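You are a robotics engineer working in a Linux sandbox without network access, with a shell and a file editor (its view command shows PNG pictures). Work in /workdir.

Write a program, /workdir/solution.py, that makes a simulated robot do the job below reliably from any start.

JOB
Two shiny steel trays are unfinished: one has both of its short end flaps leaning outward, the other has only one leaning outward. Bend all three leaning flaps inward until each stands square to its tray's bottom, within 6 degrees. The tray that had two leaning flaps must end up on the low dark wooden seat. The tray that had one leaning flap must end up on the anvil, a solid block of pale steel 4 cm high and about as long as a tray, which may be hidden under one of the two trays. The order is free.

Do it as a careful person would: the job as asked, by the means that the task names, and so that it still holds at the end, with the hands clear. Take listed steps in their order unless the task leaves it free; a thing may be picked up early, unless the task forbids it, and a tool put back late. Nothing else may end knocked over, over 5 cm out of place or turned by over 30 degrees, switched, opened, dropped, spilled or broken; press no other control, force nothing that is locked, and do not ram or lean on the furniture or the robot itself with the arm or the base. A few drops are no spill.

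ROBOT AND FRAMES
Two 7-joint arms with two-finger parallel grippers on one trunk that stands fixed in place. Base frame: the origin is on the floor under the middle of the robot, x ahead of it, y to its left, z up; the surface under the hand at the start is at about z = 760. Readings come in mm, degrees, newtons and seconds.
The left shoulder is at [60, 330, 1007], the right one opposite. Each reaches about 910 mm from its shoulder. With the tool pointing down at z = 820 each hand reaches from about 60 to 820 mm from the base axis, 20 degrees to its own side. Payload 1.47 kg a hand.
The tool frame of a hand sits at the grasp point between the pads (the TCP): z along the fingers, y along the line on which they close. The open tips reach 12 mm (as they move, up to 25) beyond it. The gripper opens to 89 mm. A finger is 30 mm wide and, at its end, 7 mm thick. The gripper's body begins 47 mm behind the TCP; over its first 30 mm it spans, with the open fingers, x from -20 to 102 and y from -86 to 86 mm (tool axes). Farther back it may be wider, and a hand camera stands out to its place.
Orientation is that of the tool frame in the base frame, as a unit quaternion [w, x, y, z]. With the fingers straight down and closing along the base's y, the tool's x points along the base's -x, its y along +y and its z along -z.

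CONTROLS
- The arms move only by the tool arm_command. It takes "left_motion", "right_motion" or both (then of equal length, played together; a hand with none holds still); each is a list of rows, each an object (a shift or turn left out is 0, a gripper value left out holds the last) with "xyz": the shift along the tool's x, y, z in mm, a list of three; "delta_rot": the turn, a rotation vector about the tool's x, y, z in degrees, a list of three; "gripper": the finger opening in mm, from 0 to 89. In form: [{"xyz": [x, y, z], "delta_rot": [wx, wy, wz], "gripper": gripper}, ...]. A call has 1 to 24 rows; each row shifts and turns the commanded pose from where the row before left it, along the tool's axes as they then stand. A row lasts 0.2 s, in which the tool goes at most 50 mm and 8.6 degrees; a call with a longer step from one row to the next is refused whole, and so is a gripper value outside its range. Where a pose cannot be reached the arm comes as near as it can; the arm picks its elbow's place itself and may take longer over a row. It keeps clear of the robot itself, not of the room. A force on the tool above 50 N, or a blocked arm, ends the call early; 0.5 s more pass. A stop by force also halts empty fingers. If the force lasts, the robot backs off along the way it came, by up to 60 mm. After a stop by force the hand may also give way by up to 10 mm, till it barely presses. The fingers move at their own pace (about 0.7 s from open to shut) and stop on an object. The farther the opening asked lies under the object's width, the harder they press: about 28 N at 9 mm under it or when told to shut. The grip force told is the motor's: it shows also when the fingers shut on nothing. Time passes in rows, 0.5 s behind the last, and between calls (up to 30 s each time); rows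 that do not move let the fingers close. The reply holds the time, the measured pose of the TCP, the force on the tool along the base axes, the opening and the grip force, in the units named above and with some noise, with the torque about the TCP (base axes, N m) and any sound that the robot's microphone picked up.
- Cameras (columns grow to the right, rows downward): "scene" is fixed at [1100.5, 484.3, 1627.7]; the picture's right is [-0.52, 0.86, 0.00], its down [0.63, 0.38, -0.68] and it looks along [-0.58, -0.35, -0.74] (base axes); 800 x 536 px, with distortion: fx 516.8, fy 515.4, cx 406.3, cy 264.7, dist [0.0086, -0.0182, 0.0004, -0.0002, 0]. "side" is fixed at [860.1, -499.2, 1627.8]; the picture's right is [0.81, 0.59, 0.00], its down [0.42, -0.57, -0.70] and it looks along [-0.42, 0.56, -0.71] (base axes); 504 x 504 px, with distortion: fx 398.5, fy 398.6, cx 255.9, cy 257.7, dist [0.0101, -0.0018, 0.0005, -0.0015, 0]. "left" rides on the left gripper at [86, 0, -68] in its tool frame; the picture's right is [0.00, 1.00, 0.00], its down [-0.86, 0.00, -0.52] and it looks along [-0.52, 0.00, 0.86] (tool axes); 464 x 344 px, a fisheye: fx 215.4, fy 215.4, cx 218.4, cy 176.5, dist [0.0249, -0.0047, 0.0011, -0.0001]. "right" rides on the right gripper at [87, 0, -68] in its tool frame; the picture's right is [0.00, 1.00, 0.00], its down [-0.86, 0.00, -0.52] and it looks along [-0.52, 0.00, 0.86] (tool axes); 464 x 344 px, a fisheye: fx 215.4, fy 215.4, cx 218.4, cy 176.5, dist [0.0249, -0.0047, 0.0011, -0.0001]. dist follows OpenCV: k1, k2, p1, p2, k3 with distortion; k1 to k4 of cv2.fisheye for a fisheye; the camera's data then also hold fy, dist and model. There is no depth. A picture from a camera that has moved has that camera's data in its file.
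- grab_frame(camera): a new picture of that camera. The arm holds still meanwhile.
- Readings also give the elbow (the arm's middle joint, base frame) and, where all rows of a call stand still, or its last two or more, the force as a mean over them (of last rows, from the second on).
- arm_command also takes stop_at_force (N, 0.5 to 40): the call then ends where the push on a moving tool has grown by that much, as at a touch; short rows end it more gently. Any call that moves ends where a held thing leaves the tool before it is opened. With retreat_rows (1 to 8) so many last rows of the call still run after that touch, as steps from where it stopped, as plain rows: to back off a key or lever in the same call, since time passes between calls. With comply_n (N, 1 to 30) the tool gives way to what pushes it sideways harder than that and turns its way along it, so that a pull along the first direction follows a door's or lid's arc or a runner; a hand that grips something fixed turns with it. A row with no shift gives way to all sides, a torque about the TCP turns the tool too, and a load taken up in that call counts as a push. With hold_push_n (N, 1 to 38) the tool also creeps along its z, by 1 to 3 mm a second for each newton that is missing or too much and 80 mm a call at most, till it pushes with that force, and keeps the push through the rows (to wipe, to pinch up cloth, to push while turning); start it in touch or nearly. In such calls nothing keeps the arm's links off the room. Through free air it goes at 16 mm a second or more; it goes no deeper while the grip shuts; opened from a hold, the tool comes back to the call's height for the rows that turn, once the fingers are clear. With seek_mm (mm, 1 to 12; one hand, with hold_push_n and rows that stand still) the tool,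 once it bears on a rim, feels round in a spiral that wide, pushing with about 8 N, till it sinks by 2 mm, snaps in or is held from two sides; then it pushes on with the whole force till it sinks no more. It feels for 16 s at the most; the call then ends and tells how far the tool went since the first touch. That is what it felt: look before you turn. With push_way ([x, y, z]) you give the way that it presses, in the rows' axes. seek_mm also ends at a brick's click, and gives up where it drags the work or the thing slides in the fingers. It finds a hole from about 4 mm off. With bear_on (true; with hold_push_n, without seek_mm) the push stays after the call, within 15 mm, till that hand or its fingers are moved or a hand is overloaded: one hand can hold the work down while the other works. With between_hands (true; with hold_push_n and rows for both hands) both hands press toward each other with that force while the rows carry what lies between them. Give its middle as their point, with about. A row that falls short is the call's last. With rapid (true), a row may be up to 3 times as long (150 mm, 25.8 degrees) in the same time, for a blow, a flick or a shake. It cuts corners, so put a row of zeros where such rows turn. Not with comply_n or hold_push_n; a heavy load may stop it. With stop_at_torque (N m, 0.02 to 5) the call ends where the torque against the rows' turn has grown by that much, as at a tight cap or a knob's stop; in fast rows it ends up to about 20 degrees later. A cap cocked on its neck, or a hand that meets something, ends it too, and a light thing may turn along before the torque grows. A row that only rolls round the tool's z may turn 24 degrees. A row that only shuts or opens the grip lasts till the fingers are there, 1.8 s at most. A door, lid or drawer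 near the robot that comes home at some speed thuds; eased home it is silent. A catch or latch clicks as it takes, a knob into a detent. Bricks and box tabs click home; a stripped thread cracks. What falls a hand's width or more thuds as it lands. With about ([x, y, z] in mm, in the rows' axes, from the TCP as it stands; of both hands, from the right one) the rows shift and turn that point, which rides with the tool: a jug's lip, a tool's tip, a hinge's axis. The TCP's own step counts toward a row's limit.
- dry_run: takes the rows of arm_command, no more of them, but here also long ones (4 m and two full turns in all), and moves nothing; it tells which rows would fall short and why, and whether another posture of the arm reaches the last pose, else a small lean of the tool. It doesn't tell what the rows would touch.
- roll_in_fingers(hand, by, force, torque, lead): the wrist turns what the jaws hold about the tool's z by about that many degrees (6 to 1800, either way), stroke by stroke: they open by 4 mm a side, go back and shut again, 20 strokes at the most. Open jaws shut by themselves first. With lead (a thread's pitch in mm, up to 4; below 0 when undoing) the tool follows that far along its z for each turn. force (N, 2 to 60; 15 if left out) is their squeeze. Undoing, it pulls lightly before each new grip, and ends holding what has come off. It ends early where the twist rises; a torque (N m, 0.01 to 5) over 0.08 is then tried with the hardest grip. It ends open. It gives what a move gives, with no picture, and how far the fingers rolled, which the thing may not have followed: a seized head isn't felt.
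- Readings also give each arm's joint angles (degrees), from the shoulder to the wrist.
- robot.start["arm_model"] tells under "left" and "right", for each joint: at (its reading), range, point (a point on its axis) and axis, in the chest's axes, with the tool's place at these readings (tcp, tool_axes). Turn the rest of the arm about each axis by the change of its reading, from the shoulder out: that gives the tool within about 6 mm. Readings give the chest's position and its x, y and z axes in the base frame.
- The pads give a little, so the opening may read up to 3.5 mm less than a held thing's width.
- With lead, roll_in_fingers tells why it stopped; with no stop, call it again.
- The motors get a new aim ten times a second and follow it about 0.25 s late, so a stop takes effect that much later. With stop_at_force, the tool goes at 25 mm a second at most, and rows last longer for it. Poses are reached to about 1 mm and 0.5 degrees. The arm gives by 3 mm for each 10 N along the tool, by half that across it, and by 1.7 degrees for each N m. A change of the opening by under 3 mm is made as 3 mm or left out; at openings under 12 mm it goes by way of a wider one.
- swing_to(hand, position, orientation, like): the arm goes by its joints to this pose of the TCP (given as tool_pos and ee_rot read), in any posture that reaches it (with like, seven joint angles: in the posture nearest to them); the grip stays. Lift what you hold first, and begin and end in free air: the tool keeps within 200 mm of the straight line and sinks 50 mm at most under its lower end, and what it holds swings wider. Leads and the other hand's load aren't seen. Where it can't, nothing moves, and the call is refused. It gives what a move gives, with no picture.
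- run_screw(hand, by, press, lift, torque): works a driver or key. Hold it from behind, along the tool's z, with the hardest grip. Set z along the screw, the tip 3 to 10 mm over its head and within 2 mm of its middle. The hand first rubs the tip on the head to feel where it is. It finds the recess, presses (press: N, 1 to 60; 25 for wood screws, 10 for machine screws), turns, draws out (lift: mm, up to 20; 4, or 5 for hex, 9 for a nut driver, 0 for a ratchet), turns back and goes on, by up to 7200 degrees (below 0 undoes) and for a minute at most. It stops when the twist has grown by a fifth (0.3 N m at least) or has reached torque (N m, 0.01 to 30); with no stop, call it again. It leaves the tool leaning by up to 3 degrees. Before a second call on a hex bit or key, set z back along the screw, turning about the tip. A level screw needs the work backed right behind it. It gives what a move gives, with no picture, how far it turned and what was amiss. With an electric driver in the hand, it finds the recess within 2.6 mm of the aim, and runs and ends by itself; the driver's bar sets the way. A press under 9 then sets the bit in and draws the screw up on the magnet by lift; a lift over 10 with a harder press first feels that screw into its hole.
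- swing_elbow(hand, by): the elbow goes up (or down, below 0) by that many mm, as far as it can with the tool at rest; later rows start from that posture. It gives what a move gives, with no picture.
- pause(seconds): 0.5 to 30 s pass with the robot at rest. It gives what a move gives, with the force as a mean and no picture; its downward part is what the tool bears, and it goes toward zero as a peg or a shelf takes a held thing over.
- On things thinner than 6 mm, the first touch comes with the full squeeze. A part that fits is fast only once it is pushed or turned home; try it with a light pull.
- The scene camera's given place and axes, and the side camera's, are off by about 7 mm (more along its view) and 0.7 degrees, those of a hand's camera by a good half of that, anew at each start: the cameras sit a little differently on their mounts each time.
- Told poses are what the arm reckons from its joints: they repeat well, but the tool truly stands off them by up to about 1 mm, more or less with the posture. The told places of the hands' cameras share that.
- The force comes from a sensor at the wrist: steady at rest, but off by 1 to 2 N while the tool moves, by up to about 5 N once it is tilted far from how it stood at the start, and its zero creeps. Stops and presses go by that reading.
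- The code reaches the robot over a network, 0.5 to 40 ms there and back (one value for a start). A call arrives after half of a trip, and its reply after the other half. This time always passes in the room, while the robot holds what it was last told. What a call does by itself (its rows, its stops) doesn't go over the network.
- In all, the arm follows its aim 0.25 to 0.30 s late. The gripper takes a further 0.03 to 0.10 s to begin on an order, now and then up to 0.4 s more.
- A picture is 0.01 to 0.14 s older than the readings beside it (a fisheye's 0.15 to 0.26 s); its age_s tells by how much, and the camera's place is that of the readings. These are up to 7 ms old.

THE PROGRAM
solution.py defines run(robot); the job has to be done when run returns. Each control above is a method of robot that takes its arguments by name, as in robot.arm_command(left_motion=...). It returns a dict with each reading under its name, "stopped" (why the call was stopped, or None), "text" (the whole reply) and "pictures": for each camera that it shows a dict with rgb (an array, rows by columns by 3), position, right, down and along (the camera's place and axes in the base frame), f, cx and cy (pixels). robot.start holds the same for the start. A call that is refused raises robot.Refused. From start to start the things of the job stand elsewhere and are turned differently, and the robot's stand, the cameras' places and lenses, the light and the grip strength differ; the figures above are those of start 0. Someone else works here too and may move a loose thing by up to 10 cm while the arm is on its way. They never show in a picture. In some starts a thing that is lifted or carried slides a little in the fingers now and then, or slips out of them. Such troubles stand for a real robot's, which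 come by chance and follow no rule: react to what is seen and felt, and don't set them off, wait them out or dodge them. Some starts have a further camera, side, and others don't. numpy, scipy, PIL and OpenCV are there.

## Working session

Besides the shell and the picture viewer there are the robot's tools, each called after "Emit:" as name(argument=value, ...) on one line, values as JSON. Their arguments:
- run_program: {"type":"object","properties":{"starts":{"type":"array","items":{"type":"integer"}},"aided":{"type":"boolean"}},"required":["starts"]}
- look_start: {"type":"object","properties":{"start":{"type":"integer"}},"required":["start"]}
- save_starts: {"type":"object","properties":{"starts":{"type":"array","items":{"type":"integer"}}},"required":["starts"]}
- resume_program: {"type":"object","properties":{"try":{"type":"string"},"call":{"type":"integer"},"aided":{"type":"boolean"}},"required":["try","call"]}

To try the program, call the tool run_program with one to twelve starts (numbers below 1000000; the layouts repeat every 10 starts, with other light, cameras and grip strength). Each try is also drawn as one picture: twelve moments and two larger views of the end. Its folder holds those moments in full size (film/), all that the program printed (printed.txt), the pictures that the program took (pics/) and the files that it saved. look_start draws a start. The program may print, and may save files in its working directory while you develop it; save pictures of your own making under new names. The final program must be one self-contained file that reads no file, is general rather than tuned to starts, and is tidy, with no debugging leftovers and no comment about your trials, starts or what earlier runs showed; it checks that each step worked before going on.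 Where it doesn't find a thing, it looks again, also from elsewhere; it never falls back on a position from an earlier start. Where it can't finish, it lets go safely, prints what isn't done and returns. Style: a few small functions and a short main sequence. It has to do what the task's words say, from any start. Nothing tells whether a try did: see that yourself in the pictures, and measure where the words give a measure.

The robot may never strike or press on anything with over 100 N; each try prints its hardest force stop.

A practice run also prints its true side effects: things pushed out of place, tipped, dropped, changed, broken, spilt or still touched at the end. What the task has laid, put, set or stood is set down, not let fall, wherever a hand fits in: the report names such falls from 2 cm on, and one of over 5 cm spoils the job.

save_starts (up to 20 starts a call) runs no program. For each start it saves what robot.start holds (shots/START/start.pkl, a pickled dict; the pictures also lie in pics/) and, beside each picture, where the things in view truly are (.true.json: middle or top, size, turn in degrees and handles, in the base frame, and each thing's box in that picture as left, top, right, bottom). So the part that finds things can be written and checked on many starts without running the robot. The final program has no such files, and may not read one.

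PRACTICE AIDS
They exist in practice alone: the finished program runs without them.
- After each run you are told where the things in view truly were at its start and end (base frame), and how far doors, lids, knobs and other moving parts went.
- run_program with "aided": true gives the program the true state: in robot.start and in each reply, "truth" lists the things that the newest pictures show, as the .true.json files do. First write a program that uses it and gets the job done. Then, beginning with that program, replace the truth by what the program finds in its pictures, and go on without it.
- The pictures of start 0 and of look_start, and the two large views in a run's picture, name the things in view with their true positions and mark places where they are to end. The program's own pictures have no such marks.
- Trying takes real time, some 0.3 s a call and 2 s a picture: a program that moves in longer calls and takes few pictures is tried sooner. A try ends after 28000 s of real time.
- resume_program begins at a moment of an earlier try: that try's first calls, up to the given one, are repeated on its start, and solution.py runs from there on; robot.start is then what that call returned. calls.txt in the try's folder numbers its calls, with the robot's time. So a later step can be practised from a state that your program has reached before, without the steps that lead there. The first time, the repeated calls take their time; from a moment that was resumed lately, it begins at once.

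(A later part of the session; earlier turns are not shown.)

Emit:
run_program(starts=[30,31,32,33,34,35,36,37,38,39])

```text
start 30: the program ran to its end; ended at 329 s after 198 calls; force stops 0; side effects: none; picture: runs/009_start30/film.png
truly, at the start (base frame, mm): end flap middle [490.0, -1.0, 821.0], turned to 62.0 degrees (shut 0.0, open 90.0); end flap middle [490.0, 201.0, 821.0], turned to 62.0 degrees (shut 0.0, open 90.0); half-closed steel tray middle [490.0, 100.0, 800.0], turned -90.0 degrees; low wooden seat middle [785.0, 311.0, 789.0], turned 153.0 degrees; unclosed steel tray middle [378.0, -129.0, 760.0], turned -165.0 degrees; anvil block top [490.0, 100.0, 800.0], turned -90.0 degrees; end flap middle [281.0, -156.0, 781.0], turned to 62.0 degrees (shut 0.0, open 90.0); long flap middle [435.0, 100.0, 824.0], turned to 90.0 degrees (shut 0.0, open 90.0); long flap middle [393.0, -182.0, 784.0], turned to 90.0 degrees (shut 0.0, open 90.0); long flap middle [363.0, -76.0, 784.0], turned to 90.0 degrees (shut 0.0, open 90.0); end flap middle [465.0, -105.0, 784.0], turned to 90.0 degrees (shut 0.0, open 90.0); long flap middle [545.0, 100.0, 824.0], turned to 90.0 degrees (shut 0.0, open 90.0); steel anvil block middle [490.0, 100.0, 780.0], turned -90.0 degrees; small steel tray middle [640.0, -325.0, 917.0], turned -168.0 degrees; small steel tray middle [608.0, -327.0, 811.0], turned -97.0 degrees; small steel tray middle [669.0, -394.0, 927.0], turned -150.0 degrees
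truly, at the end (base frame, mm): end flap middle [867.0, 268.0, 842.0], turned to 90.1 degrees (shut 0.0, open 90.0); end flap middle [707.0, 351.0, 842.0], turned to 88.9 degrees (shut 0.0, open 90.0); half-closed steel tray middle [787.0, 310.0, 818.0], turned -27.0 degrees; low wooden seat middle [785.0, 311.0, 789.0], turned 153.0 degrees; unclosed steel tray middle [491.0, 101.0, 800.0], turned -90.0 degrees; anvil block top [490.0, 100.0, 800.0], turned -90.0 degrees; end flap middle [491.0, 11.0, 824.0], turned to 89.9 degrees (shut 0.0, open 90.0); small steel tray middle [640.0, -325.0, 917.0], turned -168.0 degrees; small steel tray middle [669.0, -394.0, 927.0], turned -150.0 degrees; small steel tray middle [608.0, -327.0, 811.0], turned -97.0 degrees; steel tray middle [653.0, -355.0, 864.0], turned -113.0 degrees; end flap middle [491.0, 191.0, 824.0], turned to 90.4 degrees (shut 0.0, open 90.0); red basin middle [518.0, 703.0, 834.0], turned -81.0 degrees; old orange basin middle [518.0, 703.0, 823.0], turned -90.0 degrees; long flap middle [436.0, 102.0, 824.0], turned to 90.0 degrees (shut 0.0, open 90.0); small steel tray middle [632.0, -254.0, 781.0], turned -101.0 degrees
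truly, parts that move: end flap turns from 0 (shut) to 90 (open) degrees: 62 at the start, 62 to 62 on the way, 62 at the end; end flap turns from 0 (shut) to 90 (open) degrees: 62 at the start, 62 to 90 on the way, 90 at the end; end flap turns from 0 (shut) to 90 (open) degrees: 62 at the start, 62 to 62 on the way, 62 at the end; long flap turns from 0 (shut) to 90 (open) degrees: 90 at the start, 90 to 90 on the way, 90 at the end; long flap turns from 0 (shut) to 90 (open) degrees: 90 at the start, 90 to 90 on the way, 90 at the end; long flap turns from 0 (shut) to 90 (open) degrees: 90 at the start, 90 to 90 on the way, 90 at the end; end flap turns from 0 (shut) to 90 (open) degrees: 90 at the start, 90 to 90 on the way, 90 at the end; long flap turns from 0 (shut) to 90 (open) degrees: 90 at the start, 90 to 90 on the way, 90 at the end
Done: all flaps stand square and both trays are in their places.

start 31: the program ran to its end; ended at 238 s after 147 calls; force stops 0; side effects: none; picture: runs/009_start31/film.png
truly, at the start (base frame, mm): end flap middle [490.0, 49.0, 821.0], turned to 62.0 degrees (shut 0.0, open 90.0); end flap middle [490.0, 251.0, 821.0], turned to 62.0 degrees (shut 0.0, open 90.0); half-closed steel tray middle [490.0, 150.0, 800.0], turned -90.0 degrees; low wooden seat middle [766.0, 329.0, 789.0], turned -117.0 degrees; unclosed steel tray middle [454.0, -82.0, 760.0], turned -109.0 degrees; anvil block top [490.0, 150.0, 800.0], turned -90.0 degrees; end flap middle [421.0, -177.0, 781.0], turned to 62.0 degrees (shut 0.0, open 90.0); long flap middle [435.0, 150.0, 824.0], turned to 90.0 degrees (shut 0.0, open 90.0); long flap middle [545.0, 150.0, 824.0], turned to 90.0 degrees (shut 0.0, open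 90.0); steel anvil block middle [490.0, 150.0, 780.0], turned -90.0 degrees; long flap middle [402.0, -64.0, 784.0], turned to 90.0 degrees (shut 0.0, open 90.0); end flap middle [484.0, 3.0, 784.0], turned to 90.0 degrees (shut 0.0, open 90.0); long flap middle [506.0, -100.0, 784.0], turned to 90.0 degrees (shut 0.0, open 90.0); small steel tray middle [640.0, -275.0, 917.0], turned -168.0 degrees; small steel tray middle [608.0, -277.0, 811.0], turned -97.0 degrees; small steel tray middle [669.0, -344.0, 927.0], turned -150.0 degrees
truly, at the end (base frame, mm): end flap middle [722.0, 248.0, 842.0], turned to 89.6 degrees (shut 0.0, open 90.0); end flap middle [806.0, 408.0, 842.0], turned to 89.3 degrees (shut 0.0, open 90.0); half-closed steel tray middle [764.0, 328.0, 818.0], turned -118.0 degrees; low wooden seat middle [766.0, 329.0, 789.0], turned -117.0 degrees; unclosed steel tray middle [489.0, 153.0, 800.0], turned -91.0 degrees; anvil block top [490.0, 150.0, 800.0], turned -90.0 degrees; end flap middle [488.0, 63.0, 824.0], turned to 89.7 degrees (shut 0.0, open 90.0); end flap middle [490.0, 242.0, 824.0], turned to 90.5 degrees (shut 0.0, open 90.0); small steel tray middle [669.0, -344.0, 927.0], turned -150.0 degrees; small steel tray middle [640.0, -275.0, 917.0], turned -168.0 degrees; steel tray middle [653.0, -305.0, 864.0], turned -113.0 degrees; small steel tray middle [608.0, -277.0, 811.0], turned -97.0 degrees; long flap middle [434.0, 153.0, 824.0], turned to 90.0 degrees (shut 0.0, open 90.0); long flap middle [544.0, 152.0, 824.0], turned to 90.0 degrees (shut 0.0, open 90.0); long flap middle [715.0, 353.0, 842.0], turned to 90.0 degrees (shut 0.0, open 90.0); steel anvil block middle [490.0, 150.0, 780.0], turned -90.0 degrees
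truly, parts that move: end flap turns from 0 (shut) to 90 (open) degrees: 62 at the start, 62 to 62 on the way, 62 at the end; end flap turns from 0 (shut) to 90 (open) degrees: 62 at the start, 62 to 62 on the way, 62 at the end; end flap turns from 0 (shut) to 90 (open) degrees: 62 at the start, 62 to 62 on the way, 62 at the end; long flap turns from 0 (shut) to 90 (open) degrees: 90 at the start, 90 to 90 on the way, 90 at the end; long flap turns from 0 (shut) to 90 (open) degrees: 90 at the start, 90 to 90 on the way, 90 at the end; long flap turns from 0 (shut) to 90 (open) degrees: 90 at the start, 90 to 90 on the way, 90 at the end; end flap turns from 0 (shut) to 90 (open) degrees: 90 at the start, 90 to 90 on the way, 90 at the end; long flap turns from 0 (shut) to 90 (open) degrees: 90 at the start, 90 to 90 on the way, 90 at the end
Done: all flaps stand square and both trays are in their places.

start 32: the program ran to its end; ended at 254 s after 151 calls; force stops 0; side effects: none; picture: runs/009_start32/film.png
truly, at the start (base frame, mm): end flap middle [540.0, 49.0, 821.0], turned to 62.0 degrees (shut 0.0, open 90.0); end flap middle [540.0, 251.0, 821.0], turned to 62.0 degrees (shut 0.0, open 90.0); half-closed steel tray middle [540.0, 150.0, 800.0], turned -90.0 degrees; low wooden seat middle [775.0, 303.0, 789.0], turned -20.0 degrees; unclosed steel tray middle [519.0, -95.0, 760.0], turned 179.0 degrees; anvil block top [540.0, 150.0, 800.0], turned -90.0 degrees; end flap middle [418.0, -94.0, 781.0], turned to 62.0 degrees (shut 0.0, open 90.0); long flap middle [518.0, -150.0, 784.0], turned to 90.0 degrees (shut 0.0, open 90.0); long flap middle [520.0, -40.0, 784.0], turned to 90.0 degrees (shut 0.0, open 90.0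); end flap middle [609.0, -96.0, 784.0], turned to 90.0 degrees (shut 0.0, open 90.0); small steel tray middle [690.0, -275.0, 917.0], turned -168.0 degrees; long flap middle [485.0, 150.0, 824.0], turned to 90.0 degrees (shut 0.0, open 90.0); small steel tray middle [658.0, -277.0, 811.0], turned -97.0 degrees; small steel tray middle [719.0, -344.0, 927.0], turned -150.0 degrees; steel tray middle [703.0, -305.0, 864.0], turned -113.0 degrees; small steel tray middle [682.0, -204.0, 781.0], turned -101.0 degrees
truly, at the end (base frame, mm): end flap middle [860.0, 273.0, 842.0], turned to 89.6 degrees (shut 0.0, open 90.0); end flap middle [690.0, 333.0, 842.0], turned to 90.0 degrees (shut 0.0, open 90.0); half-closed steel tray middle [775.0, 303.0, 818.0], turned -19.0 degrees; low wooden seat middle [775.0, 303.0, 789.0], turned -20.0 degrees; unclosed steel tray middle [542.0, 151.0, 800.0], turned 90.0 degrees; anvil block top [540.0, 150.0, 800.0], turned -90.0 degrees; end flap middle [542.0, 241.0, 824.0], turned to 89.1 degrees (shut 0.0, open 90.0); small steel tray middle [719.0, -344.0, 927.0], turned -150.0 degrees; small steel tray middle [690.0, -275.0, 917.0], turned -168.0 degrees; long flap middle [487.0, 151.0, 824.0], turned to 90.0 degrees (shut 0.0, open 90.0); small steel tray middle [658.0, -277.0, 811.0], turned -97.0 degrees; steel tray middle [703.0, -305.0, 864.0], turned -113.0 degrees; long flap middle [597.0, 151.0, 824.0], turned to 90.0 degrees (shut 0.0, open 90.0); steel anvil block middle [540.0, 150.0, 780.0], turned -90.0 degrees
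truly, parts that move: end flap turns from 0 (shut) to 90 (open) degrees: 62 at the start, 62 to 62 on the way, 62 at the end; end flap turns from 0 (shut) to 90 (open) degrees: 62 at the start, 62 to 62 on the way, 62 at the end; end flap turns from 0 (shut) to 90 (open) degrees: 62 at the start, 62 to 62 on the way, 62 at the end; long flap turns from 0 (shut) to 90 (open) degrees: 90 at the start, 90 to 90 on the way, 90 at the end; long flap turns from 0 (shut) to 90 (open) degrees: 90 at the start, 90 to 90 on the way, 90 at the end; end flap turns from 0 (shut) to 90 (open) degrees: 90 at the start, 90 to 90 on the way, 90 at the end; long flap turns from 0 (shut) to 90 (open) degrees: 90 at the start, 90 to 90 on the way, 90 at the end; long flap turns from 0 (shut) to 90 (open) degrees: 90 at the start, 90 to 90 on the way, 90 at the end
Done: all flaps stand square and both trays are in their places.

start 33: the program ran to its end; ended at 261 s after 148 calls; force stops 0; side effects: none; picture: runs/009_start33/film.png
truly, at the start (base frame, mm): end flap middle [443.0, 0.0, 821.0], turned to 62.0 degrees (shut 0.0, open 90.0); end flap middle [440.0, 202.0, 821.0], turned to 62.0 degrees (shut 0.0, open 90.0); half-closed steel tray middle [441.0, 101.0, 800.0], turned -89.0 degrees; low wooden seat middle [663.0, 273.0, 789.0], turned -118.0 degrees; unclosed steel tray middle [372.0, -102.0, 760.0], turned 37.0 degrees; anvil block top [440.0, 100.0, 800.0], turned -90.0 degrees; end flap middle [453.0, -41.0, 781.0], turned to 62.0 degrees (shut 0.0, open 90.0); long flap middle [405.0, -146.0, 784.0], turned to 90.0 degrees (shut 0.0, open 90.0); long flap middle [339.0, -58.0, 784.0], turned to 90.0 degrees (shut 0.0, open 90.0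); long flap middle [496.0, 102.0, 824.0], turned to 90.0 degrees (shut 0.0, open 90.0); long flap middle [386.0, 100.0, 824.0], turned to 90.0 degrees (shut 0.0, open 90.0); small steel tray middle [590.0, -325.0, 917.0], turned -168.0 degrees; end flap middle [300.0, -157.0, 784.0], turned to 90.0 degrees (shut 0.0, open 90.0); steel tray middle [696.0, -210.0, 870.0], turned 163.0 degrees; steel anvil block middle [440.0, 100.0, 780.0], turned -90.0 degrees; small steel tray middle [582.0, -254.0, 781.0], turned -101.0 degrees
truly, at the end (base frame, mm): end flap middle [622.0, 194.0, 842.0], turned to 89.2 degrees (shut 0.0, open 90.0); end flap middle [707.0, 353.0, 842.0], turned to 88.8 degrees (shut 0.0, open 90.0); half-closed steel tray middle [665.0, 273.0, 818.0], turned -118.0 degrees; low wooden seat middle [663.0, 273.0, 789.0], turned -118.0 degrees; unclosed steel tray middle [442.0, 96.0, 800.0], turned 90.0 degrees; anvil block top [440.0, 100.0, 800.0], turned -90.0 degrees; end flap middle [441.0, 186.0, 824.0], turned to 89.6 degrees (shut 0.0, open 90.0); small steel tray middle [619.0, -394.0, 927.0], turned -150.0 degrees; small steel tray middle [590.0, -325.0, 917.0], turned -168.0 degrees; steel tray middle [603.0, -355.0, 864.0], turned -113.0 degrees; small steel tray middle [558.0, -327.0, 811.0], turned -97.0 degrees; long flap middle [616.0, 299.0, 842.0], turned to 90.0 degrees (shut 0.0, open 90.0); red basin middle [468.0, 703.0, 834.0], turned -81.0 degrees; old orange basin middle [468.0, 703.0, 823.0], turned -90.0 degrees; large steel tray middle [701.0, -459.0, 858.0], turned 67.0 degrees; small steel tray middle [582.0, -254.0, 781.0], turned -101.0 degrees
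truly, parts that move: end flap turns from 0 (shut) to 90 (open) degrees: 62 at the start, 62 to 62 on the way, 62 at the end; end flap turns from 0 (shut) to 90 (open) degrees: 62 at the start, 62 to 62 on the way, 62 at the end; end flap turns from 0 (shut) to 90 (open) degrees: 62 at the start, 62 to 62 on the way, 62 at the end; long flap turns from 0 (shut) to 90 (open) degrees: 90 at the start, 90 to 90 on the way, 90 at the end; long flap turns from 0 (shut) to 90 (open) degrees: 90 at the start, 90 to 90 on the way, 90 at the end; long flap turns from 0 (shut) to 90 (open) degrees: 90 at the start, 90 to 90 on the way, 90 at the end; long flap turns from 0 (shut) to 90 (open) degrees: 90 at the start, 90 to 90 on the way, 90 at the end; end flap turns from 0 (shut) to 90 (open) degrees: 90 at the start, 90 to 90 on the way, 90 at the end
Done: all flaps stand square and both trays are in their places.

start 34: the program ran to its end; ended at 183 s after 117 calls; force stops 0; side effects: none; picture: runs/009_start34/film.png
truly, at the start (base frame, mm): end flap middle [540.0, -51.0, 821.0], turned to 62.0 degrees (shut 0.0, open 90.0); end flap middle [540.0, 151.0, 821.0], turned to 62.0 degrees (shut 0.0, open 90.0); half-closed steel tray middle [540.0, 50.0, 800.0], turned -90.0 degrees; low wooden seat middle [782.0, 169.0, 789.0], turned 162.0 degrees; unclosed steel tray middle [505.0, -207.0, 760.0], turned -85.0 degrees; anvil block top [540.0, 50.0, 800.0], turned -90.0 degrees; end flap middle [514.0, -308.0, 781.0], turned to 62.0 degrees (shut 0.0, open 90.0); long flap middle [485.0, 50.0, 824.0], turned to 90.0 degrees (shut 0.0, open 90.0); long flap middle [450.0, -212.0, 784.0], turned to 90.0 degrees (shut 0.0, open 90.0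); long flap middle [560.0, -202.0, 784.0], turned to 90.0 degrees (shut 0.0, open 90.0); end flap middle [497.0, -117.0, 784.0], turned to 90.0 degrees (shut 0.0, open 90.0); long flap middle [595.0, 50.0, 824.0], turned to 90.0 degrees (shut 0.0, open 90.0); small steel tray middle [690.0, -375.0, 917.0], turned -168.0 degrees; steel anvil block middle [540.0, 50.0, 780.0], turned -90.0 degrees; small steel tray middle [658.0, -377.0, 811.0], turned -97.0 degrees; small steel tray middle [719.0, -444.0, 927.0], turned -150.0 degrees
truly, at the end (base frame, mm): end flap middle [868.0, 140.0, 842.0], turned to 89.4 degrees (shut 0.0, open 90.0); end flap middle [696.0, 196.0, 842.0], turned to 90.4 degrees (shut 0.0, open 90.0); half-closed steel tray middle [782.0, 168.0, 818.0], turned -18.0 degrees; low wooden seat middle [782.0, 169.0, 789.0], turned 162.0 degrees; unclosed steel tray middle [505.0, -207.0, 760.0], turned -85.0 degrees; anvil block top [540.0, 50.0, 800.0], turned -90.0 degrees; end flap middle [514.0, -308.0, 781.0], turned to 62.0 degrees (shut 0.0, open 90.0); long flap middle [765.0, 116.0, 842.0], turned to 90.0 degrees (shut 0.0, open 90.0); long flap middle [799.0, 221.0, 842.0], turned to 90.0 degrees (shut 0.0, open 90.0); long flap middle [450.0, -212.0, 784.0], turned to 90.0 degrees (shut 0.0, open 90.0); steel anvil block middle [540.0, 50.0, 780.0], turned -90.0 degrees; end flap middle [497.0, -117.0, 784.0], turned to 90.0 degrees (shut 0.0, open 90.0); long flap middle [560.0, -202.0, 784.0], turned to 90.0 degrees (shut 0.0, open 90.0); small steel tray middle [690.0, -375.0, 917.0], turned -168.0 degrees
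truly, parts that move: end flap turns from 0 (shut) to 90 (open) degrees: 62 at the start, 62 to 62 on the way, 62 at the end; end flap turns from 0 (shut) to 90 (open) degrees: 62 at the start, 62 to 62 on the way, 62 at the end; end flap turns from 0 (shut) to 90 (open) degrees: 62 at the start, 62 to 62 on the way, 62 at the end; long flap turns from 0 (shut) to 90 (open) degrees: 90 at the start, 90 to 90 on the way, 90 at the end; long flap turns from 0 (shut) to 90 (open) degrees: 90 at the start, 90 to 90 on the way, 90 at the end; long flap turns from 0 (shut) to 90 (open) degrees: 90 at the start, 90 to 90 on the way, 90 at the end; end flap turns from 0 (shut) to 90 (open) degrees: 90 at the start, 90 to 90 on the way, 90 at the end; long flap turns from 0 (shut) to 90 (open) degrees: 90 at the start, 90 to 90 on the way, 90 at the end
Stopped: the seat isn't to be seen.
Not done: the tray with one leaning flap isn't known to be square and on the anvil.
Not done: the tray with two leaning flaps isn't known to be square and on the seat.

start 35: the program ran to its end; ended at 269 s after 173 calls; force stops 0; side effects: none; picture: runs/009_start35/film.png
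truly, at the start (base frame, mm): end flap middle [440.0, -1.0, 821.0], turned to 62.0 degrees (shut 0.0, open 90.0); end flap middle [440.0, 201.0, 821.0], turned to 62.0 degrees (shut 0.0, open 90.0); half-closed steel tray middle [440.0, 100.0, 800.0], turned -90.0 degrees; low wooden seat middle [670.0, 200.0, 789.0], turned -90.0 degrees; unclosed steel tray middle [385.0, -107.0, 760.0], turned 90.0 degrees; anvil block top [440.0, 100.0, 800.0], turned -90.0 degrees; end flap middle [385.0, -6.0, 781.0], turned to 62.0 degrees (shut 0.0, open 90.0); long flap middle [440.0, -107.0, 784.0], turned to 90.0 degrees (shut 0.0, open 90.0); long flap middle [330.0, -107.0, 784.0], turned to 90.0 degrees (shut 0.0, open 90.0); long flap middle [385.0, 100.0, 824.0], turned to 90.0 degrees (shut 0.0, open 90.0); end flap middle [385.0, -197.0, 784.0], turned to 90.0 degrees (shut 0.0, open 90.0); long flap middle [495.0, 100.0, 824.0], turned to 90.0 degrees (shut 0.0, open 90.0); steel anvil block middle [440.0, 100.0, 780.0], turned -90.0 degrees; small steel tray middle [590.0, -325.0, 917.0], turned -168.0 degrees; small steel tray middle [558.0, -327.0, 811.0], turned -97.0 degrees; steel tray middle [696.0, -210.0, 870.0], turned 163.0 degrees
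truly, at the end (base frame, mm): end flap middle [672.0, 110.0, 842.0], turned to 90.7 degrees (shut 0.0, open 90.0); end flap middle [671.0, 289.0, 842.0], turned to 90.8 degrees (shut 0.0, open 90.0); half-closed steel tray middle [672.0, 200.0, 818.0], turned -90.0 degrees; low wooden seat middle [670.0, 200.0, 789.0], turned -90.0 degrees; unclosed steel tray middle [442.0, 102.0, 800.0], turned 90.0 degrees; anvil block top [440.0, 100.0, 800.0], turned -90.0 degrees; end flap middle [442.0, 192.0, 824.0], turned to 89.7 degrees (shut 0.0, open 90.0); small steel tray middle [619.0, -394.0, 927.0], turned -150.0 degrees; small steel tray middle [590.0, -325.0, 917.0], turned -168.0 degrees; steel tray middle [603.0, -355.0, 864.0], turned -113.0 degrees; small steel tray middle [558.0, -327.0, 811.0], turned -97.0 degrees; red basin middle [468.0, 703.0, 834.0], turned -81.0 degrees; old orange basin middle [468.0, 703.0, 823.0], turned -90.0 degrees; large steel tray middle [701.0, -459.0, 858.0], turned 67.0 degrees; small steel tray middle [582.0, -254.0, 781.0], turned -101.0 degrees; long flap middle [617.0, 199.0, 842.0], turned to 90.0 degrees (shut 0.0, open 90.0)
truly, parts that move: end flap turns from 0 (shut) to 90 (open) degrees: 62 at the start, 62 to 62 on the way, 62 at the end; end flap turns from 0 (shut) to 90 (open) degrees: 62 at the start, 62 to 62 on the way, 62 at the end; end flap turns from 0 (shut) to 90 (open) degrees: 62 at the start, 62 to 62 on the way, 62 at the end; long flap turns from 0 (shut) to 90 (open) degrees: 90 at the start, 90 to 90 on the way, 90 at the end; long flap turns from 0 (shut) to 90 (open) degrees: 90 at the start, 90 to 90 on the way, 90 at the end; long flap turns from 0 (shut) to 90 (open) degrees: 90 at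 the start, 90 to 90 on the way, 90 at the end; end flap turns from 0 (shut) to 90 (open) degrees: 90 at the start, 90 to 90 on the way, 90 at the end; long flap turns from 0 (shut) to 90 (open) degrees: 90 at the start, 90 to 90 on the way, 90 at the end
The tray with two leaning flaps: it isn't between the fingers.
Done: all flaps stand square and both trays are in their places.

start 36: the program ran to its end; ended at 254 s after 147 calls; force stops 0; side effects: none; picture: runs/009_start36/film.png
truly, at the start (base frame, mm): end flap middle [490.0, 49.0, 821.0], turned to 62.0 degrees (shut 0.0, open 90.0); end flap middle [490.0, 251.0, 821.0], turned to 62.0 degrees (shut 0.0, open 90.0); half-closed steel tray middle [490.0, 150.0, 800.0], turned -90.0 degrees; low wooden seat middle [793.0, 310.0, 789.0], turned -10.0 degrees; unclosed steel tray middle [529.0, -38.0, 760.0], turned 5.0 degrees; anvil block top [490.0, 150.0, 800.0], turned -90.0 degrees; end flap middle [630.0, -28.0, 781.0], turned to 62.0 degrees (shut 0.0, open 90.0); long flap middle [435.0, 150.0, 824.0], turned to 90.0 degrees (shut 0.0, open 90.0); long flap middle [545.0, 150.0, 824.0], turned to 90.0 degrees (shut 0.0, open 90.0); steel anvil block middle [490.0, 150.0, 780.0], turned -90.0 degrees; end flap middle [439.0, -47.0, 784.0], turned to 90.0 degrees (shut 0.0, open 90.0); long flap middle [534.0, -93.0, 784.0], turned to 90.0 degrees (shut 0.0, open 90.0); long flap middle [524.0, 17.0, 784.0], turned to 90.0 degrees (shut 0.0, open 90.0); small steel tray middle [640.0, -275.0, 917.0], turned -168.0 degrees; steel tray middle [746.0, -160.0, 870.0], turned 163.0 degrees; small steel tray middle [669.0, -344.0, 927.0], turned -150.0 degrees
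truly, at the end (base frame, mm): end flap middle [881.0, 295.0, 842.0], turned to 89.6 degrees (shut 0.0, open 90.0); end flap middle [703.0, 324.0, 842.0], turned to 89.5 degrees (shut 0.0, open 90.0); half-closed steel tray middle [792.0, 310.0, 818.0], turned -9.0 degrees; low wooden seat middle [793.0, 310.0, 789.0], turned -10.0 degrees; unclosed steel tray middle [490.0, 150.0, 800.0], turned -90.0 degrees; anvil block top [490.0, 150.0, 800.0], turned -90.0 degrees; end flap middle [490.0, 60.0, 824.0], turned to 90.1 degrees (shut 0.0, open 90.0); end flap middle [489.0, 240.0, 824.0], turned to 90.4 degrees (shut 0.0, open 90.0); small steel tray middle [669.0, -344.0, 927.0], turned -150.0 degrees; small steel tray middle [640.0, -275.0, 917.0], turned -168.0 degrees; steel tray middle [653.0, -305.0, 864.0], turned -113.0 degrees; small steel tray middle [608.0, -277.0, 811.0], turned -97.0 degrees; long flap middle [435.0, 150.0, 824.0], turned to 90.0 degrees (shut 0.0, open 90.0); long flap middle [545.0, 150.0, 824.0], turned to 90.0 degrees (shut 0.0, open 90.0); steel anvil block middle [490.0, 150.0, 780.0], turned -90.0 degrees; red basin middle [518.0, 753.0, 834.0], turned -81.0 degrees
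truly, parts that move: end flap turns from 0 (shut) to 90 (open) degrees: 62 at the start, 62 to 90.1 on the way, 90.1 at the end; end flap turns from 0 (shut) to 90 (open) degrees: 62 at the start, 62 to 90.3 on the way, 90.3 at the end; end flap turns from 0 (shut) to 90 (open) degrees: 62 at the start, 62 to 62 on the way, 62 at the end; long flap turns from 0 (shut) to 90 (open) degrees: 90 at the start, 90 to 90 on the way, 90 at the end; long flap turns from 0 (shut) to 90 (open) degrees: 90 at the start, 90 to 90 on the way, 90 at the end; end flap turns from 0 (shut) to 90 (open) degrees: 90 at the start, 90 to 90 on the way, 90 at the end; long flap turns from 0 (shut) to 90 (open) degrees: 90 at the start, 90 to 90 on the way, 90 at the end; long flap turns from 0 (shut) to 90 (open) degrees: 90 at the start, 90 to 90 on the way, 90 at the end
Done: all flaps stand square and both trays are in their places.

start 37: the program ran to its end; ended at 258 s after 153 calls; force stops 0; side effects: none; picture: runs/009_start37/film.png
truly, at the start (base frame, mm): end flap middle [540.0, -1.0, 821.0], turned to 62.0 degrees (shut 0.0, open 90.0); end flap middle [540.0, 201.0, 821.0], turned to 62.0 degrees (shut 0.0, open 90.0); half-closed steel tray middle [540.0, 100.0, 800.0], turned -90.0 degrees; low wooden seat middle [808.0, 293.0, 789.0], turned -133.0 degrees; unclosed steel tray middle [493.0, -101.0, 760.0], turned -84.0 degrees; anvil block top [540.0, 100.0, 800.0], turned -90.0 degrees; end flap middle [504.0, -202.0, 781.0], turned to 62.0 degrees (shut 0.0, open 90.0); long flap middle [485.0, 100.0, 824.0], turned to 90.0 degrees (shut 0.0, open 90.0); long flap middle [595.0, 100.0, 824.0], turned to 90.0 degrees (shut 0.0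, open 90.0); steel anvil block middle [540.0, 100.0, 780.0], turned -90.0 degrees; long flap middle [438.0, -107.0, 784.0], turned to 90.0 degrees (shut 0.0, open 90.0); end flap middle [484.0, -12.0, 784.0], turned to 90.0 degrees (shut 0.0, open 90.0); long flap middle [548.0, -95.0, 784.0], turned to 90.0 degrees (shut 0.0, open 90.0); small steel tray middle [690.0, -325.0, 917.0], turned -168.0 degrees
truly, at the end (base frame, mm): end flap middle [748.0, 227.0, 842.0], turned to 89.6 degrees (shut 0.0, open 90.0); end flap middle [871.0, 358.0, 842.0], turned to 90.5 degrees (shut 0.0, open 90.0); half-closed steel tray middle [810.0, 293.0, 818.0], turned -133.0 degrees; low wooden seat middle [808.0, 293.0, 789.0], turned -133.0 degrees; unclosed steel tray middle [542.0, 100.0, 800.0], turned -90.0 degrees; anvil block top [540.0, 100.0, 800.0], turned -90.0 degrees; end flap middle [541.0, 9.0, 824.0], turned to 89.3 degrees (shut 0.0, open 90.0); small steel tray middle [690.0, -325.0, 917.0], turned -168.0 degrees; small steel tray middle [719.0, -394.0, 927.0], turned -150.0 degrees; end flap middle [542.0, 190.0, 824.0], turned to 90.5 degrees (shut 0.0, open 90.0); small steel tray middle [658.0, -327.0, 811.0], turned -97.0 degrees; steel tray middle [703.0, -355.0, 864.0], turned -113.0 degrees; red basin middle [568.0, 703.0, 834.0], turned -81.0 degrees; old orange basin middle [568.0, 703.0, 823.0], turned -90.0 degrees; long flap middle [487.0, 100.0, 824.0], turned to 90.0 degrees (shut 0.0, open 90.0)
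truly, parts that move: end flap turns from 0 (shut) to 90 (open) degrees: 62 at the start, 62 to 62 on the way, 62 at the end; end flap turns from 0 (shut) to 90 (open) degrees: 62 at the start, 62 to 62 on the way, 62 at the end; end flap turns from 0 (shut) to 90 (open) degrees: 62 at the start, 62 to 62 on the way, 62 at the end; long flap turns from 0 (shut) to 90 (open) degrees: 90 at the start, 90 to 90 on the way, 90 at the end; long flap turns from 0 (shut) to 90 (open) degrees: 90 at the start, 90 to 90 on the way, 90 at the end; long flap turns from 0 (shut) to 90 (open) degrees: 90 at the start, 90 to 90 on the way, 90 at the end; end flap turns from 0 (shut) to 90 (open) degrees: 90 at the start, 90 to 90 on the way, 90 at the end; long flap turns from 0 (shut) to 90 (open) degrees: 90 at the start, 90 to 90 on the way, 90 at the end
Done: all flaps stand square and both trays are in their places.

start 38: the program ran to its end; ended at 310 s after 181 calls; force stops 0; side effects: none; picture: runs/009_start38/film.png
truly, at the start (base frame, mm): end flap middle [490.0, -1.0, 821.0], turned to 62.0 degrees (shut 0.0, open 90.0); end flap middle [490.0, 201.0, 821.0], turned to 62.0 degrees (shut 0.0, open 90.0); half-closed steel tray middle [490.0, 100.0, 800.0], turned -90.0 degrees; low wooden seat middle [819.0, 301.0, 789.0], turned -94.0 degrees; unclosed steel tray middle [502.0, -124.0, 760.0], turned 87.0 degrees; anvil block top [490.0, 100.0, 800.0], turned -90.0 degrees; end flap middle [507.0, -23.0, 781.0], turned to 62.0 degrees (shut 0.0, open 90.0); long flap middle [447.0, -121.0, 784.0], turned to 90.0 degrees (shut 0.0, open 90.0); long flap middle [435.0, 100.0, 824.0], turned to 90.0 degrees (shut 0.0, open 90.0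); end flap middle [497.0, -214.0, 784.0], turned to 90.0 degrees (shut 0.0, open 90.0); long flap middle [557.0, -127.0, 784.0], turned to 90.0 degrees (shut 0.0, open 90.0); long flap middle [545.0, 100.0, 824.0], turned to 90.0 degrees (shut 0.0, open 90.0); steel anvil block middle [490.0, 100.0, 780.0], turned -90.0 degrees; small steel tray middle [640.0, -325.0, 917.0], turned -168.0 degrees; small steel tray middle [608.0, -327.0, 811.0], turned -97.0 degrees; small steel tray middle [632.0, -254.0, 781.0], turned -101.0 degrees
truly, at the end (base frame, mm): end flap middle [813.0, 212.0, 842.0], turned to 89.4 degrees (shut 0.0, open 90.0); end flap middle [828.0, 391.0, 842.0], turned to 90.2 degrees (shut 0.0, open 90.0); half-closed steel tray middle [820.0, 302.0, 818.0], turned -95.0 degrees; low wooden seat middle [819.0, 301.0, 789.0], turned -94.0 degrees; unclosed steel tray middle [492.0, 99.0, 800.0], turned 89.0 degrees; anvil block top [490.0, 100.0, 800.0], turned -90.0 degrees; end flap middle [494.0, 189.0, 824.0], turned to 88.9 degrees (shut 0.0, open 90.0); small steel tray middle [640.0, -325.0, 917.0], turned -168.0 degrees; small steel tray middle [669.0, -394.0, 927.0], turned -150.0 degrees; small steel tray middle [608.0, -327.0, 811.0], turned -97.0 degrees; steel tray middle [653.0, -355.0, 864.0], turned -113.0 degrees; red basin middle [518.0, 703.0, 834.0], turned -81.0 degrees; old orange basin middle [518.0, 703.0, 823.0], turned -90.0 degrees; long flap middle [437.0, 100.0, 824.0], turned to 90.0 degrees (shut 0.0, open 90.0); small steel tray middle [632.0, -254.0, 781.0], turned -101.0 degrees; large steel tray middle [751.0, -459.0, 858.0], turned 67.0 degrees
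truly, parts that move: end flap turns from 0 (shut) to 90 (open) degrees: 62 at the start, 62 to 62 on the way, 62 at the end; end flap turns from 0 (shut) to 90 (open) degrees: 62 at the start, 62 to 62 on the way, 62 at the end; end flap turns from 0 (shut) to 90 (open) degrees: 62 at the start, 62 to 62 on the way, 62 at the end; long flap turns from 0 (shut) to 90 (open) degrees: 90 at the start, 90 to 90 on the way, 90 at the end; long flap turns from 0 (shut) to 90 (open) degrees: 90 at the start, 90 to 90 on the way, 90 at the end; end flap turns from 0 (shut) to 90 (open) degrees: 90 at the start, 90 to 90 on the way, 90 at the end; long flap turns from 0 (shut) to 90 (open) degrees: 90 at the start, 90 to 90 on the way, 90 at the end; long flap turns from 0 (shut) to 90 (open) degrees: 90 at the start, 90 to 90 on the way, 90 at the end
The tray with two leaning flaps: a hand can't get to its place.
The tray with two leaning flaps: a hand can't get to its place.
The tray with two leaning flaps: a hand can't get to its place.
Done: all flaps stand square and both trays are in their places.

start 39: the program ran to its end; ended at 263 s after 156 calls; force stops 0; side effects: none; picture: runs/009_start39/film.png
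truly, at the start (base frame, mm): end flap middle [490.0, -51.0, 821.0], turned to 62.0 degrees (shut 0.0, open 90.0); end flap middle [490.0, 151.0, 821.0], turned to 62.0 degrees (shut 0.0, open 90.0); half-closed steel tray middle [490.0, 50.0, 800.0], turned -90.0 degrees; low wooden seat middle [715.0, 224.0, 789.0], turned 72.0 degrees; unclosed steel tray middle [398.0, -163.0, 760.0], turned 37.0 degrees; anvil block top [490.0, 50.0, 800.0], turned -90.0 degrees; end flap middle [478.0, -102.0, 781.0], turned to 62.0 degrees (shut 0.0, open 90.0); long flap middle [435.0, 50.0, 824.0], turned to 90.0 degrees (shut 0.0, open 90.0); long flap middle [365.0, -119.0, 784.0], turned to 90.0 degrees (shut 0.0, open 90.0); long flap middle [431.0, -207.0, 784.0], turned to 90.0 degrees (shut 0.0, open 90.0); end flap middle [326.0, -218.0, 784.0], turned to 90.0 degrees (shut 0.0, open 90.0); long flap middle [545.0, 50.0, 824.0], turned to 90.0 degrees (shut 0.0, open 90.0); steel anvil block middle [490.0, 50.0, 780.0], turned -90.0 degrees; small steel tray middle [640.0, -375.0, 917.0], turned -168.0 degrees; small steel tray middle [608.0, -377.0, 811.0], turned -97.0 degrees; small steel tray middle [632.0, -304.0, 781.0], turned -101.0 degrees
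truly, at the end (base frame, mm): end flap middle [690.0, 138.0, 842.0], turned to 89.9 degrees (shut 0.0, open 90.0); end flap middle [744.0, 310.0, 842.0], turned to 89.5 degrees (shut 0.0, open 90.0); half-closed steel tray middle [717.0, 224.0, 818.0], turned -107.0 degrees; low wooden seat middle [715.0, 224.0, 789.0], turned 72.0 degrees; unclosed steel tray middle [492.0, 47.0, 800.0], turned 91.0 degrees; anvil block top [490.0, 50.0, 800.0], turned -90.0 degrees; end flap middle [491.0, 137.0, 824.0], turned to 89.4 degrees (shut 0.0, open 90.0); small steel tray middle [640.0, -375.0, 917.0], turned -168.0 degrees; small steel tray middle [669.0, -444.0, 927.0], turned -150.0 degrees; small steel tray middle [608.0, -377.0, 811.0], turned -97.0 degrees; steel tray middle [653.0, -405.0, 864.0], turned -113.0 degrees; red basin middle [518.0, 653.0, 834.0], turned -81.0 degrees; old orange basin middle [518.0, 653.0, 823.0], turned -90.0 degrees; long flap middle [665.0, 240.0, 842.0], turned to 90.0 degrees (shut 0.0, open 90.0); small steel tray middle [632.0, -304.0, 781.0], turned -101.0 degrees; small steel tray middle [716.0, -341.0, 801.0], turned 78.0 degrees
truly, parts that move: end flap turns from 0 (shut) to 90 (open) degrees: 62 at the start, 62 to 62 on the way, 62 at the end; end flap turns from 0 (shut) to 90 (open) degrees: 62 at the start, 62 to 62 on the way, 62 at the end; end flap turns from 0 (shut) to 90 (open) degrees: 62 at the start, 62 to 62 on the way, 62 at the end; long flap turns from 0 (shut) to 90 (open) degrees: 90 at the start, 90 to 90 on the way, 90 at the end; long flap turns from 0 (shut) to 90 (open) degrees: 90 at the start, 90 to 90 on the way, 90 at the end; long flap turns from 0 (shut) to 90 (open) degrees: 90 at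 the start, 90 to 90 on the way, 90 at the end; end flap turns from 0 (shut) to 90 (open) degrees: 90 at the start, 90 to 90 on the way, 90 at the end; long flap turns from 0 (shut) to 90 (open) degrees: 90 at the start, 90 to 90 on the way, 90 at the end
Done: all flaps stand square and both trays are in their places.
```

```bash
cd /workdir && for s in 34 38 30; do echo == $s; grep -v "'rest': 3" runs/009_start$s/log.txt | cut -c1-200 | awk '/^look/{printf "%s %s %s |", $2,$3,$4; next}{print}' | tail -n +16 | cut -c1-260; done; grep -B2 -A1 MOVED runs/009*/log.txt | cut -c1-150
```

```text
== 34
      steer {'step': 4, 'stop_at_force': 5} miss 65.8 l [765.4, 116.7, 847.8] F [0.1, 0.3, 0.2] w 0.7 STOP []
      grip left 45 44.9 0.2 [0.2, 0.4, 0.4]
22 spot_tray left |   near ['tray [781.2 171.  822.9] yaw 161.8 tilt [-1.6 -1.4] flaps [88.9 89.7] sup 1.00']
23 spot_seat left |   near []
24 spot_seat left |   near []
25 likely_places left |26 likely_places right |27 likely_places left |28 likely_places right |29 likely_places left |30 likely_places right |PRINT Stopped: the seat isn't to be seen.
PRINT Not done: the tray with one leaning flap isn't known to be square and on the anvil.
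PRINT Not done: the tray with two leaning flaps isn't known to be square and on the seat.
== 38
      grip left 45 44.9 0.1 [-0.1, 0.1, -0.2]
      steer {'opening': 89} miss 130.3 l [763.7, 306.2, 928.9] F [0.0, 0.1, 0.1] w 88.8  ['left hand out of reach, approached as far as the arm can: row 1 (row 1: the arm is stretched; short by 8.0 mm
21 spot_tray left |   near ['tray [819.7 303.3 821.6] yaw 84.6 tilt [0.3 0.2] flaps [93.1 85.1] sup 0.90', 'tray [827.6 389.  761.1] yaw 84.3 tilt [1.1 0.3] flaps [93.5 65.9] sup 0.73']
22 spot_anvil left |   near ['anvil [490.6  98.8 798.2] yaw 89.6 tilt [-0. -0.] flaps [90. 90.] sup 0.95']
23 plan_carry left |   plan left [764.9 308.4 848. ] -94 [435.6  99.1 830. ] -59 pitch 0.0 over 0 peek True
      steer {'opening': 45} miss 39.1 l [755.5, 308.6, 995.9] F [0.0, -0.3, 0.6] w 44.9  ['left hand out of reach, approached as far as the arm can: row 9 (row 9: the arm is stretched; short by 4.0 mm
      steer {'opening': 45} miss 32.3 l [755.1, 308.1, 988.8] F [0.1, -0.5, 0.6] w 44.9  ['left hand out of reach, approached as far as the arm can: row 2 (row 2: the arm is stretched; short by 7.0 mm
PRINT The tray with two leaning flaps: a hand can't get to its place.
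24 spot_tray left |   near ['tray [820.5 301.3 821.1] yaw 84.8 tilt [-0.5 -0.4] flaps [87.8 87.1] sup 1.00']
25 spot_anvil left |   near ['anvil [490.7  98.8 798.2] yaw 89.5 tilt [-0. -0.] flaps [90. 90.] sup 0.95']
26 plan_carry left |   plan left [765.7 306.3 848. ] -93 [435.7  99.2 830. ] -59 pitch 0.0 over 0 peek True
      steer {'opening': 45} miss 37.0 l [756.6, 305.3, 993.9] F [0.1, -0.3, 0.4] w 45.3  ['left hand out of reach, approached as far as the arm can: row 10 (row 10: the arm is stretched; short by 4.0 
      steer {'opening': 45} miss 34.2 l [755.6, 305.2, 990.7] F [-0.1, -0.3, 0.4] w 45.3  ['left hand out of reach, approached as far as the arm can: row 1 (row 1: the arm is stretched; short by 3.0 m
PRINT The tray with two leaning flaps: a hand can't get to its place.
27 spot_tray left |   near ['tray [820.5 301.5 820.6] yaw 84.8 tilt [-0.6 -0.5] flaps [87.6 86.8] sup 1.00']
      steer {'opening': 89} miss 2.8 l [468.9, 109.4, 1010.4] F [-0.2, -0.2, 0.1] w 88.8  []
28 spot_anvil left |   near ['anvil [490.6  98.7 798.3] yaw 89.6 tilt [-0. -0.] flaps [90. 90.] sup 0.95']
29 plan_carry left |   plan left [765.7 306.5 848. ] -93 [435.6  99.1 830. ] -59 pitch 0.0 over 0 peek True
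      steer {'opening': 45} miss 36.3 l [754.8, 306.3, 992.6] F [0.1, -0.2, 0.2] w 44.9  ['left hand out of reach, approached as far as the arm can: row 10 (row 10: the arm is stretched; short by 7.0 
      steer {'opening': 45} miss 30.2 l [755.1, 306.1, 986.3] F [-0.1, -0.2, 0.7] w 44.9  ['left hand out of reach, approached as far as the arm can: row 2 (row 2: the arm is stretched; short by 6.0 m
PRINT The tray with two leaning flaps: a hand can't get to its place.
30 spot_tray left |   near ['tray [820.4 301.6 822.6] yaw 84.8 tilt [-0.3 -0.4] flaps [88.8 88. ] sup 1.00']
31 spot_seat left |   near ['seat [819.2 300.9 816.1] yaw 85.2 tilt [-0.  0.] flaps [90. 90.] sup 0.93']
32 spot_tray right |   near ['tray [ 502.4 -122.8  758. ] yaw 87.1 tilt [-0.1  1.5] flaps [59.5 87.7] sup 0.99']
33 spot_anvil left |   near ['anvil [490.8  98.5 797.8] yaw 89.6 tilt [-0. -0.] flaps [90. 90.] sup 0.95']
34 plan_carry right |   plan right [ 447.4 -120.   790. ] 59 [435.8  98.9 830. ] 41 pitch 0.0 over 0 peek True
35 pick right |   confirm tray [ 0.6 -1.2  1.6] 0.2 0.96 
36 pick right |   confirm tray [1.  0.8 2.5] -0.0 0.95 
      grip right 0 0.7 23.7 [0.0, 0.4, 0.2]
37 bring_over right |   confirm anvil [ 2.   1.5 -0. ] 0.1 0.85 
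      steer {'step': 4, 'stop_at_force': 5} miss 48.2 r [436.7, 100.4, 830.2] F [-0.6, -0.5, 0.6] w 0.7 STOP []
      grip right 45 44.9 0.2 [0.2, -0.3, 0.0]
38 spot_tray left |   near ['tray [490.9  97.9 798.1] yaw 89.2 tilt [0.  1.1] flaps [61.  88.8] sup 0.99']
39 squeeze left |   confirm tray [ 0.8 -1.9  0.2] 0.1 1.0 
      steer {'step': 8} miss 17.3 l [493.5, 236.1, 835.0] F [0.2, -0.2, 0.2] w 54.7 r [489.5, -36.1, 835.5] F [0.4, -0.1, 0.1] w 54.7  []
      steer {'opening': 89} miss 3.2 r [377.0, -430.4, 1078.9] F [-0.2, -0.3, 0.4] w 88.8  []
40 spot_tray left |   near ['tray [492.5  98.1 800.7] yaw 88.7 tilt [-0.3  0.3] flaps [90.1 90. ] sup 1.00']
41 spot_tray left |   near ['tray [820.3 300.8 822. ] yaw 84.8 tilt [ 0.2 -0.4] flaps [87.8 88.6] sup 1.00']
42 spot_seat left |   near ['seat [819.4 301.1 815.6] yaw 85.4 tilt [-0. -0.] flaps [90. 90.] sup 0.95']
PRINT Done: all flaps stand square and both trays are in their places.
== 30
      steer {'step': 4, 'stop_at_force': 5} miss 65.6 l [759.0, 260.6, 847.6] F [-0.3, -0.2, 2.1] w 0.8 STOP []
      grip left 45 44.8 0.0 [0.0, -0.2, 0.7]
22 spot_tray left |   near ['tray [781.5 312.  822.6] yaw 152.5 tilt [-1.4  0. ] flaps [91.  85.6] sup 0.99']
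23 spot_anvil left |   near ['anvil [489.5  99.6 797.7] yaw 89.8 tilt [-0. -0.] flaps [90. 90.] sup 0.95']
      steer {'opening': 89} miss 2.6 l [718.7, 289.4, 1059.7] F [0.2, -0.9, 0.9] w 88.7  []
24 plan_carry left |   plan left [756.1 263.2 848. ] -22 [434.5  99.8 830. ] -59 pitch 8.0 over 0 peek True
25 pick left |   confirm tray [ 0.7 -4.8  4.9] 0.0 0.98 
26 pick left |   confirm tray [-1.7 -4.   5.4] -0.0 0.9 
      grip left 0 0.8 23.5 [-0.7, -0.1, 2.7]
27 bring_over left |   confirm anvil [-0.4 -0.1  0. ] -0.0 0.92 
      steer {'step': 4, 'stop_at_force': 5} miss 47.4 l [434.8, 98.9, 829.4] F [-0.3, -0.2, 0.6] w 0.8 STOP []
      grip left 45 44.8 0.0 [0.0, -0.3, 0.6]
28 spot_tray left |   near ['tray [488.9  94.7 801.6] yaw 89.4 tilt [-0.6  0.4] flaps [90.8 89.5] sup 1.00']
      steer {'opening': 89} miss 2.6 l [730.0, 295.3, 1014.9] F [0.1, 0.0, 0.7] w 88.7  []
29 spot_seat left |   near ['seat [784.1 309.6 815.4] yaw 152.9 tilt [-0.  0.] flaps [90. 90.] sup 0.98']
30 plan_carry left |   plan left [433.9  95.3 830. ] -58 [759.  260.7 848. ] -21 pitch 8.0 over 0 peek True
31 pick left |   confirm tray [-1.3 -0.7  3.5] -0.2 0.98 
32 pick left |   confirm tray [-1.7 -0.6  3.5] -0.5 0.96 
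      grip left 0 0.8 23.2 [-0.1, 0.1, 0.5]
33 bring_over left |   confirm seat [ 0.2 -0.7 -1.2] 0.1 0.96 
      steer {'step': 4, 'stop_at_force': 5} miss 70.5 l [760.2, 260.5, 852.5] F [0.1, -0.3, 0.6] w 0.8 STOP []
      grip left 45 44.8 0.1 [0.2, -0.2, 0.9]
34 spot_tray left |   near ['tray [783.7 311.3 822.5] yaw 152.5 tilt [-1.5 -0.4] flaps [90.2 86. ] sup 1.00']
35 spot_seat left |   near ['seat [783.5 308.5 815.6] yaw 152.3 tilt [-0.  0.] flaps [90. 90.] sup 0.96']
36 spot_tray right |   near ['tray [ 377.  -129.1  761.1] yaw 15.2 tilt [ 0.4 -1. ] flaps [92.4 61. ] sup 0.96']
37 spot_anvil left |   near ['anvil [489.5  99.1 797.6] yaw 89.8 tilt [-0. -0.] flaps [90. 90.] sup 0.95']
38 plan_carry right |   plan right [ 391.4 -182.1  790. ] -9 [544.5  98.8 830. ] 48 pitch 0.0 over 0 peek True
39 pick right |   confirm tray [ 2.1 -0.4  2.2] 0.5 1.0 
40 pick right |   confirm tray [3.4 1.  1.8] 0.6 0.96 
      grip right 0 0.8 23.3 [-0.1, 0.3, 0.3]
41 bring_over right |   confirm anvil [-2.   1.2 -0. ] 0.5 0.98 
      steer {'step': 4, 'stop_at_force': 5} miss 47.9 r [544.8, 99.2, 829.9] F [0.0, 0.6, 0.5] w 0.8 STOP []
      grip right 45 44.8 0.1 [0.1, 0.4, 0.1]
42 spot_tray left |   near ['tray [488.1 100.7 799.5] yaw 89.8 tilt [-0.7  0.7] flaps [91.3 61.1] sup 0.98']
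43 squeeze left |   confirm tray [ 1.7 -2.3  0.2] -0.2 0.81 
      steer {'step': 8} miss 15.1 l [488.4, 237.5, 834.5] F [0.1, -0.3, 0.1] w 54.7 r [486.7, -34.7, 834.0] F [0.0, 0.2, 0.0] w 54.7  []
44 spot_tray left |   near ['tray [490.3 101.2 802.1] yaw 89.5 tilt [-0.4 -0.2] flaps [91.7 90.1] sup 1.00']
45 spot_tray left |   near ['tray [785.8 309.5 822.7] yaw 152.4 tilt [-0.4  0.3] flaps [88.5 88.9] sup 1.00']
46 spot_seat left |   near ['seat [784.9 308.4 818.1] yaw 152.4 tilt [-0.  0.] flaps [90. 90.] sup 0.91']
PRINT Done: all flaps stand square and both trays are in their places.
runs/009_start35/log.txt-   confirm tray [0.8 0.6 3.7] -0.0 0.94 
runs/009_start35/log.txt-look 20 pick left t=132.2 [] []
runs/009_start35/log.txt:   confirm tray [-0.1  2.2  2.6] 0.7 0.58 MOVED
runs/009_start35/log.txt-PRINT The tray with two leaning flaps: it isn't between the fingers.
```

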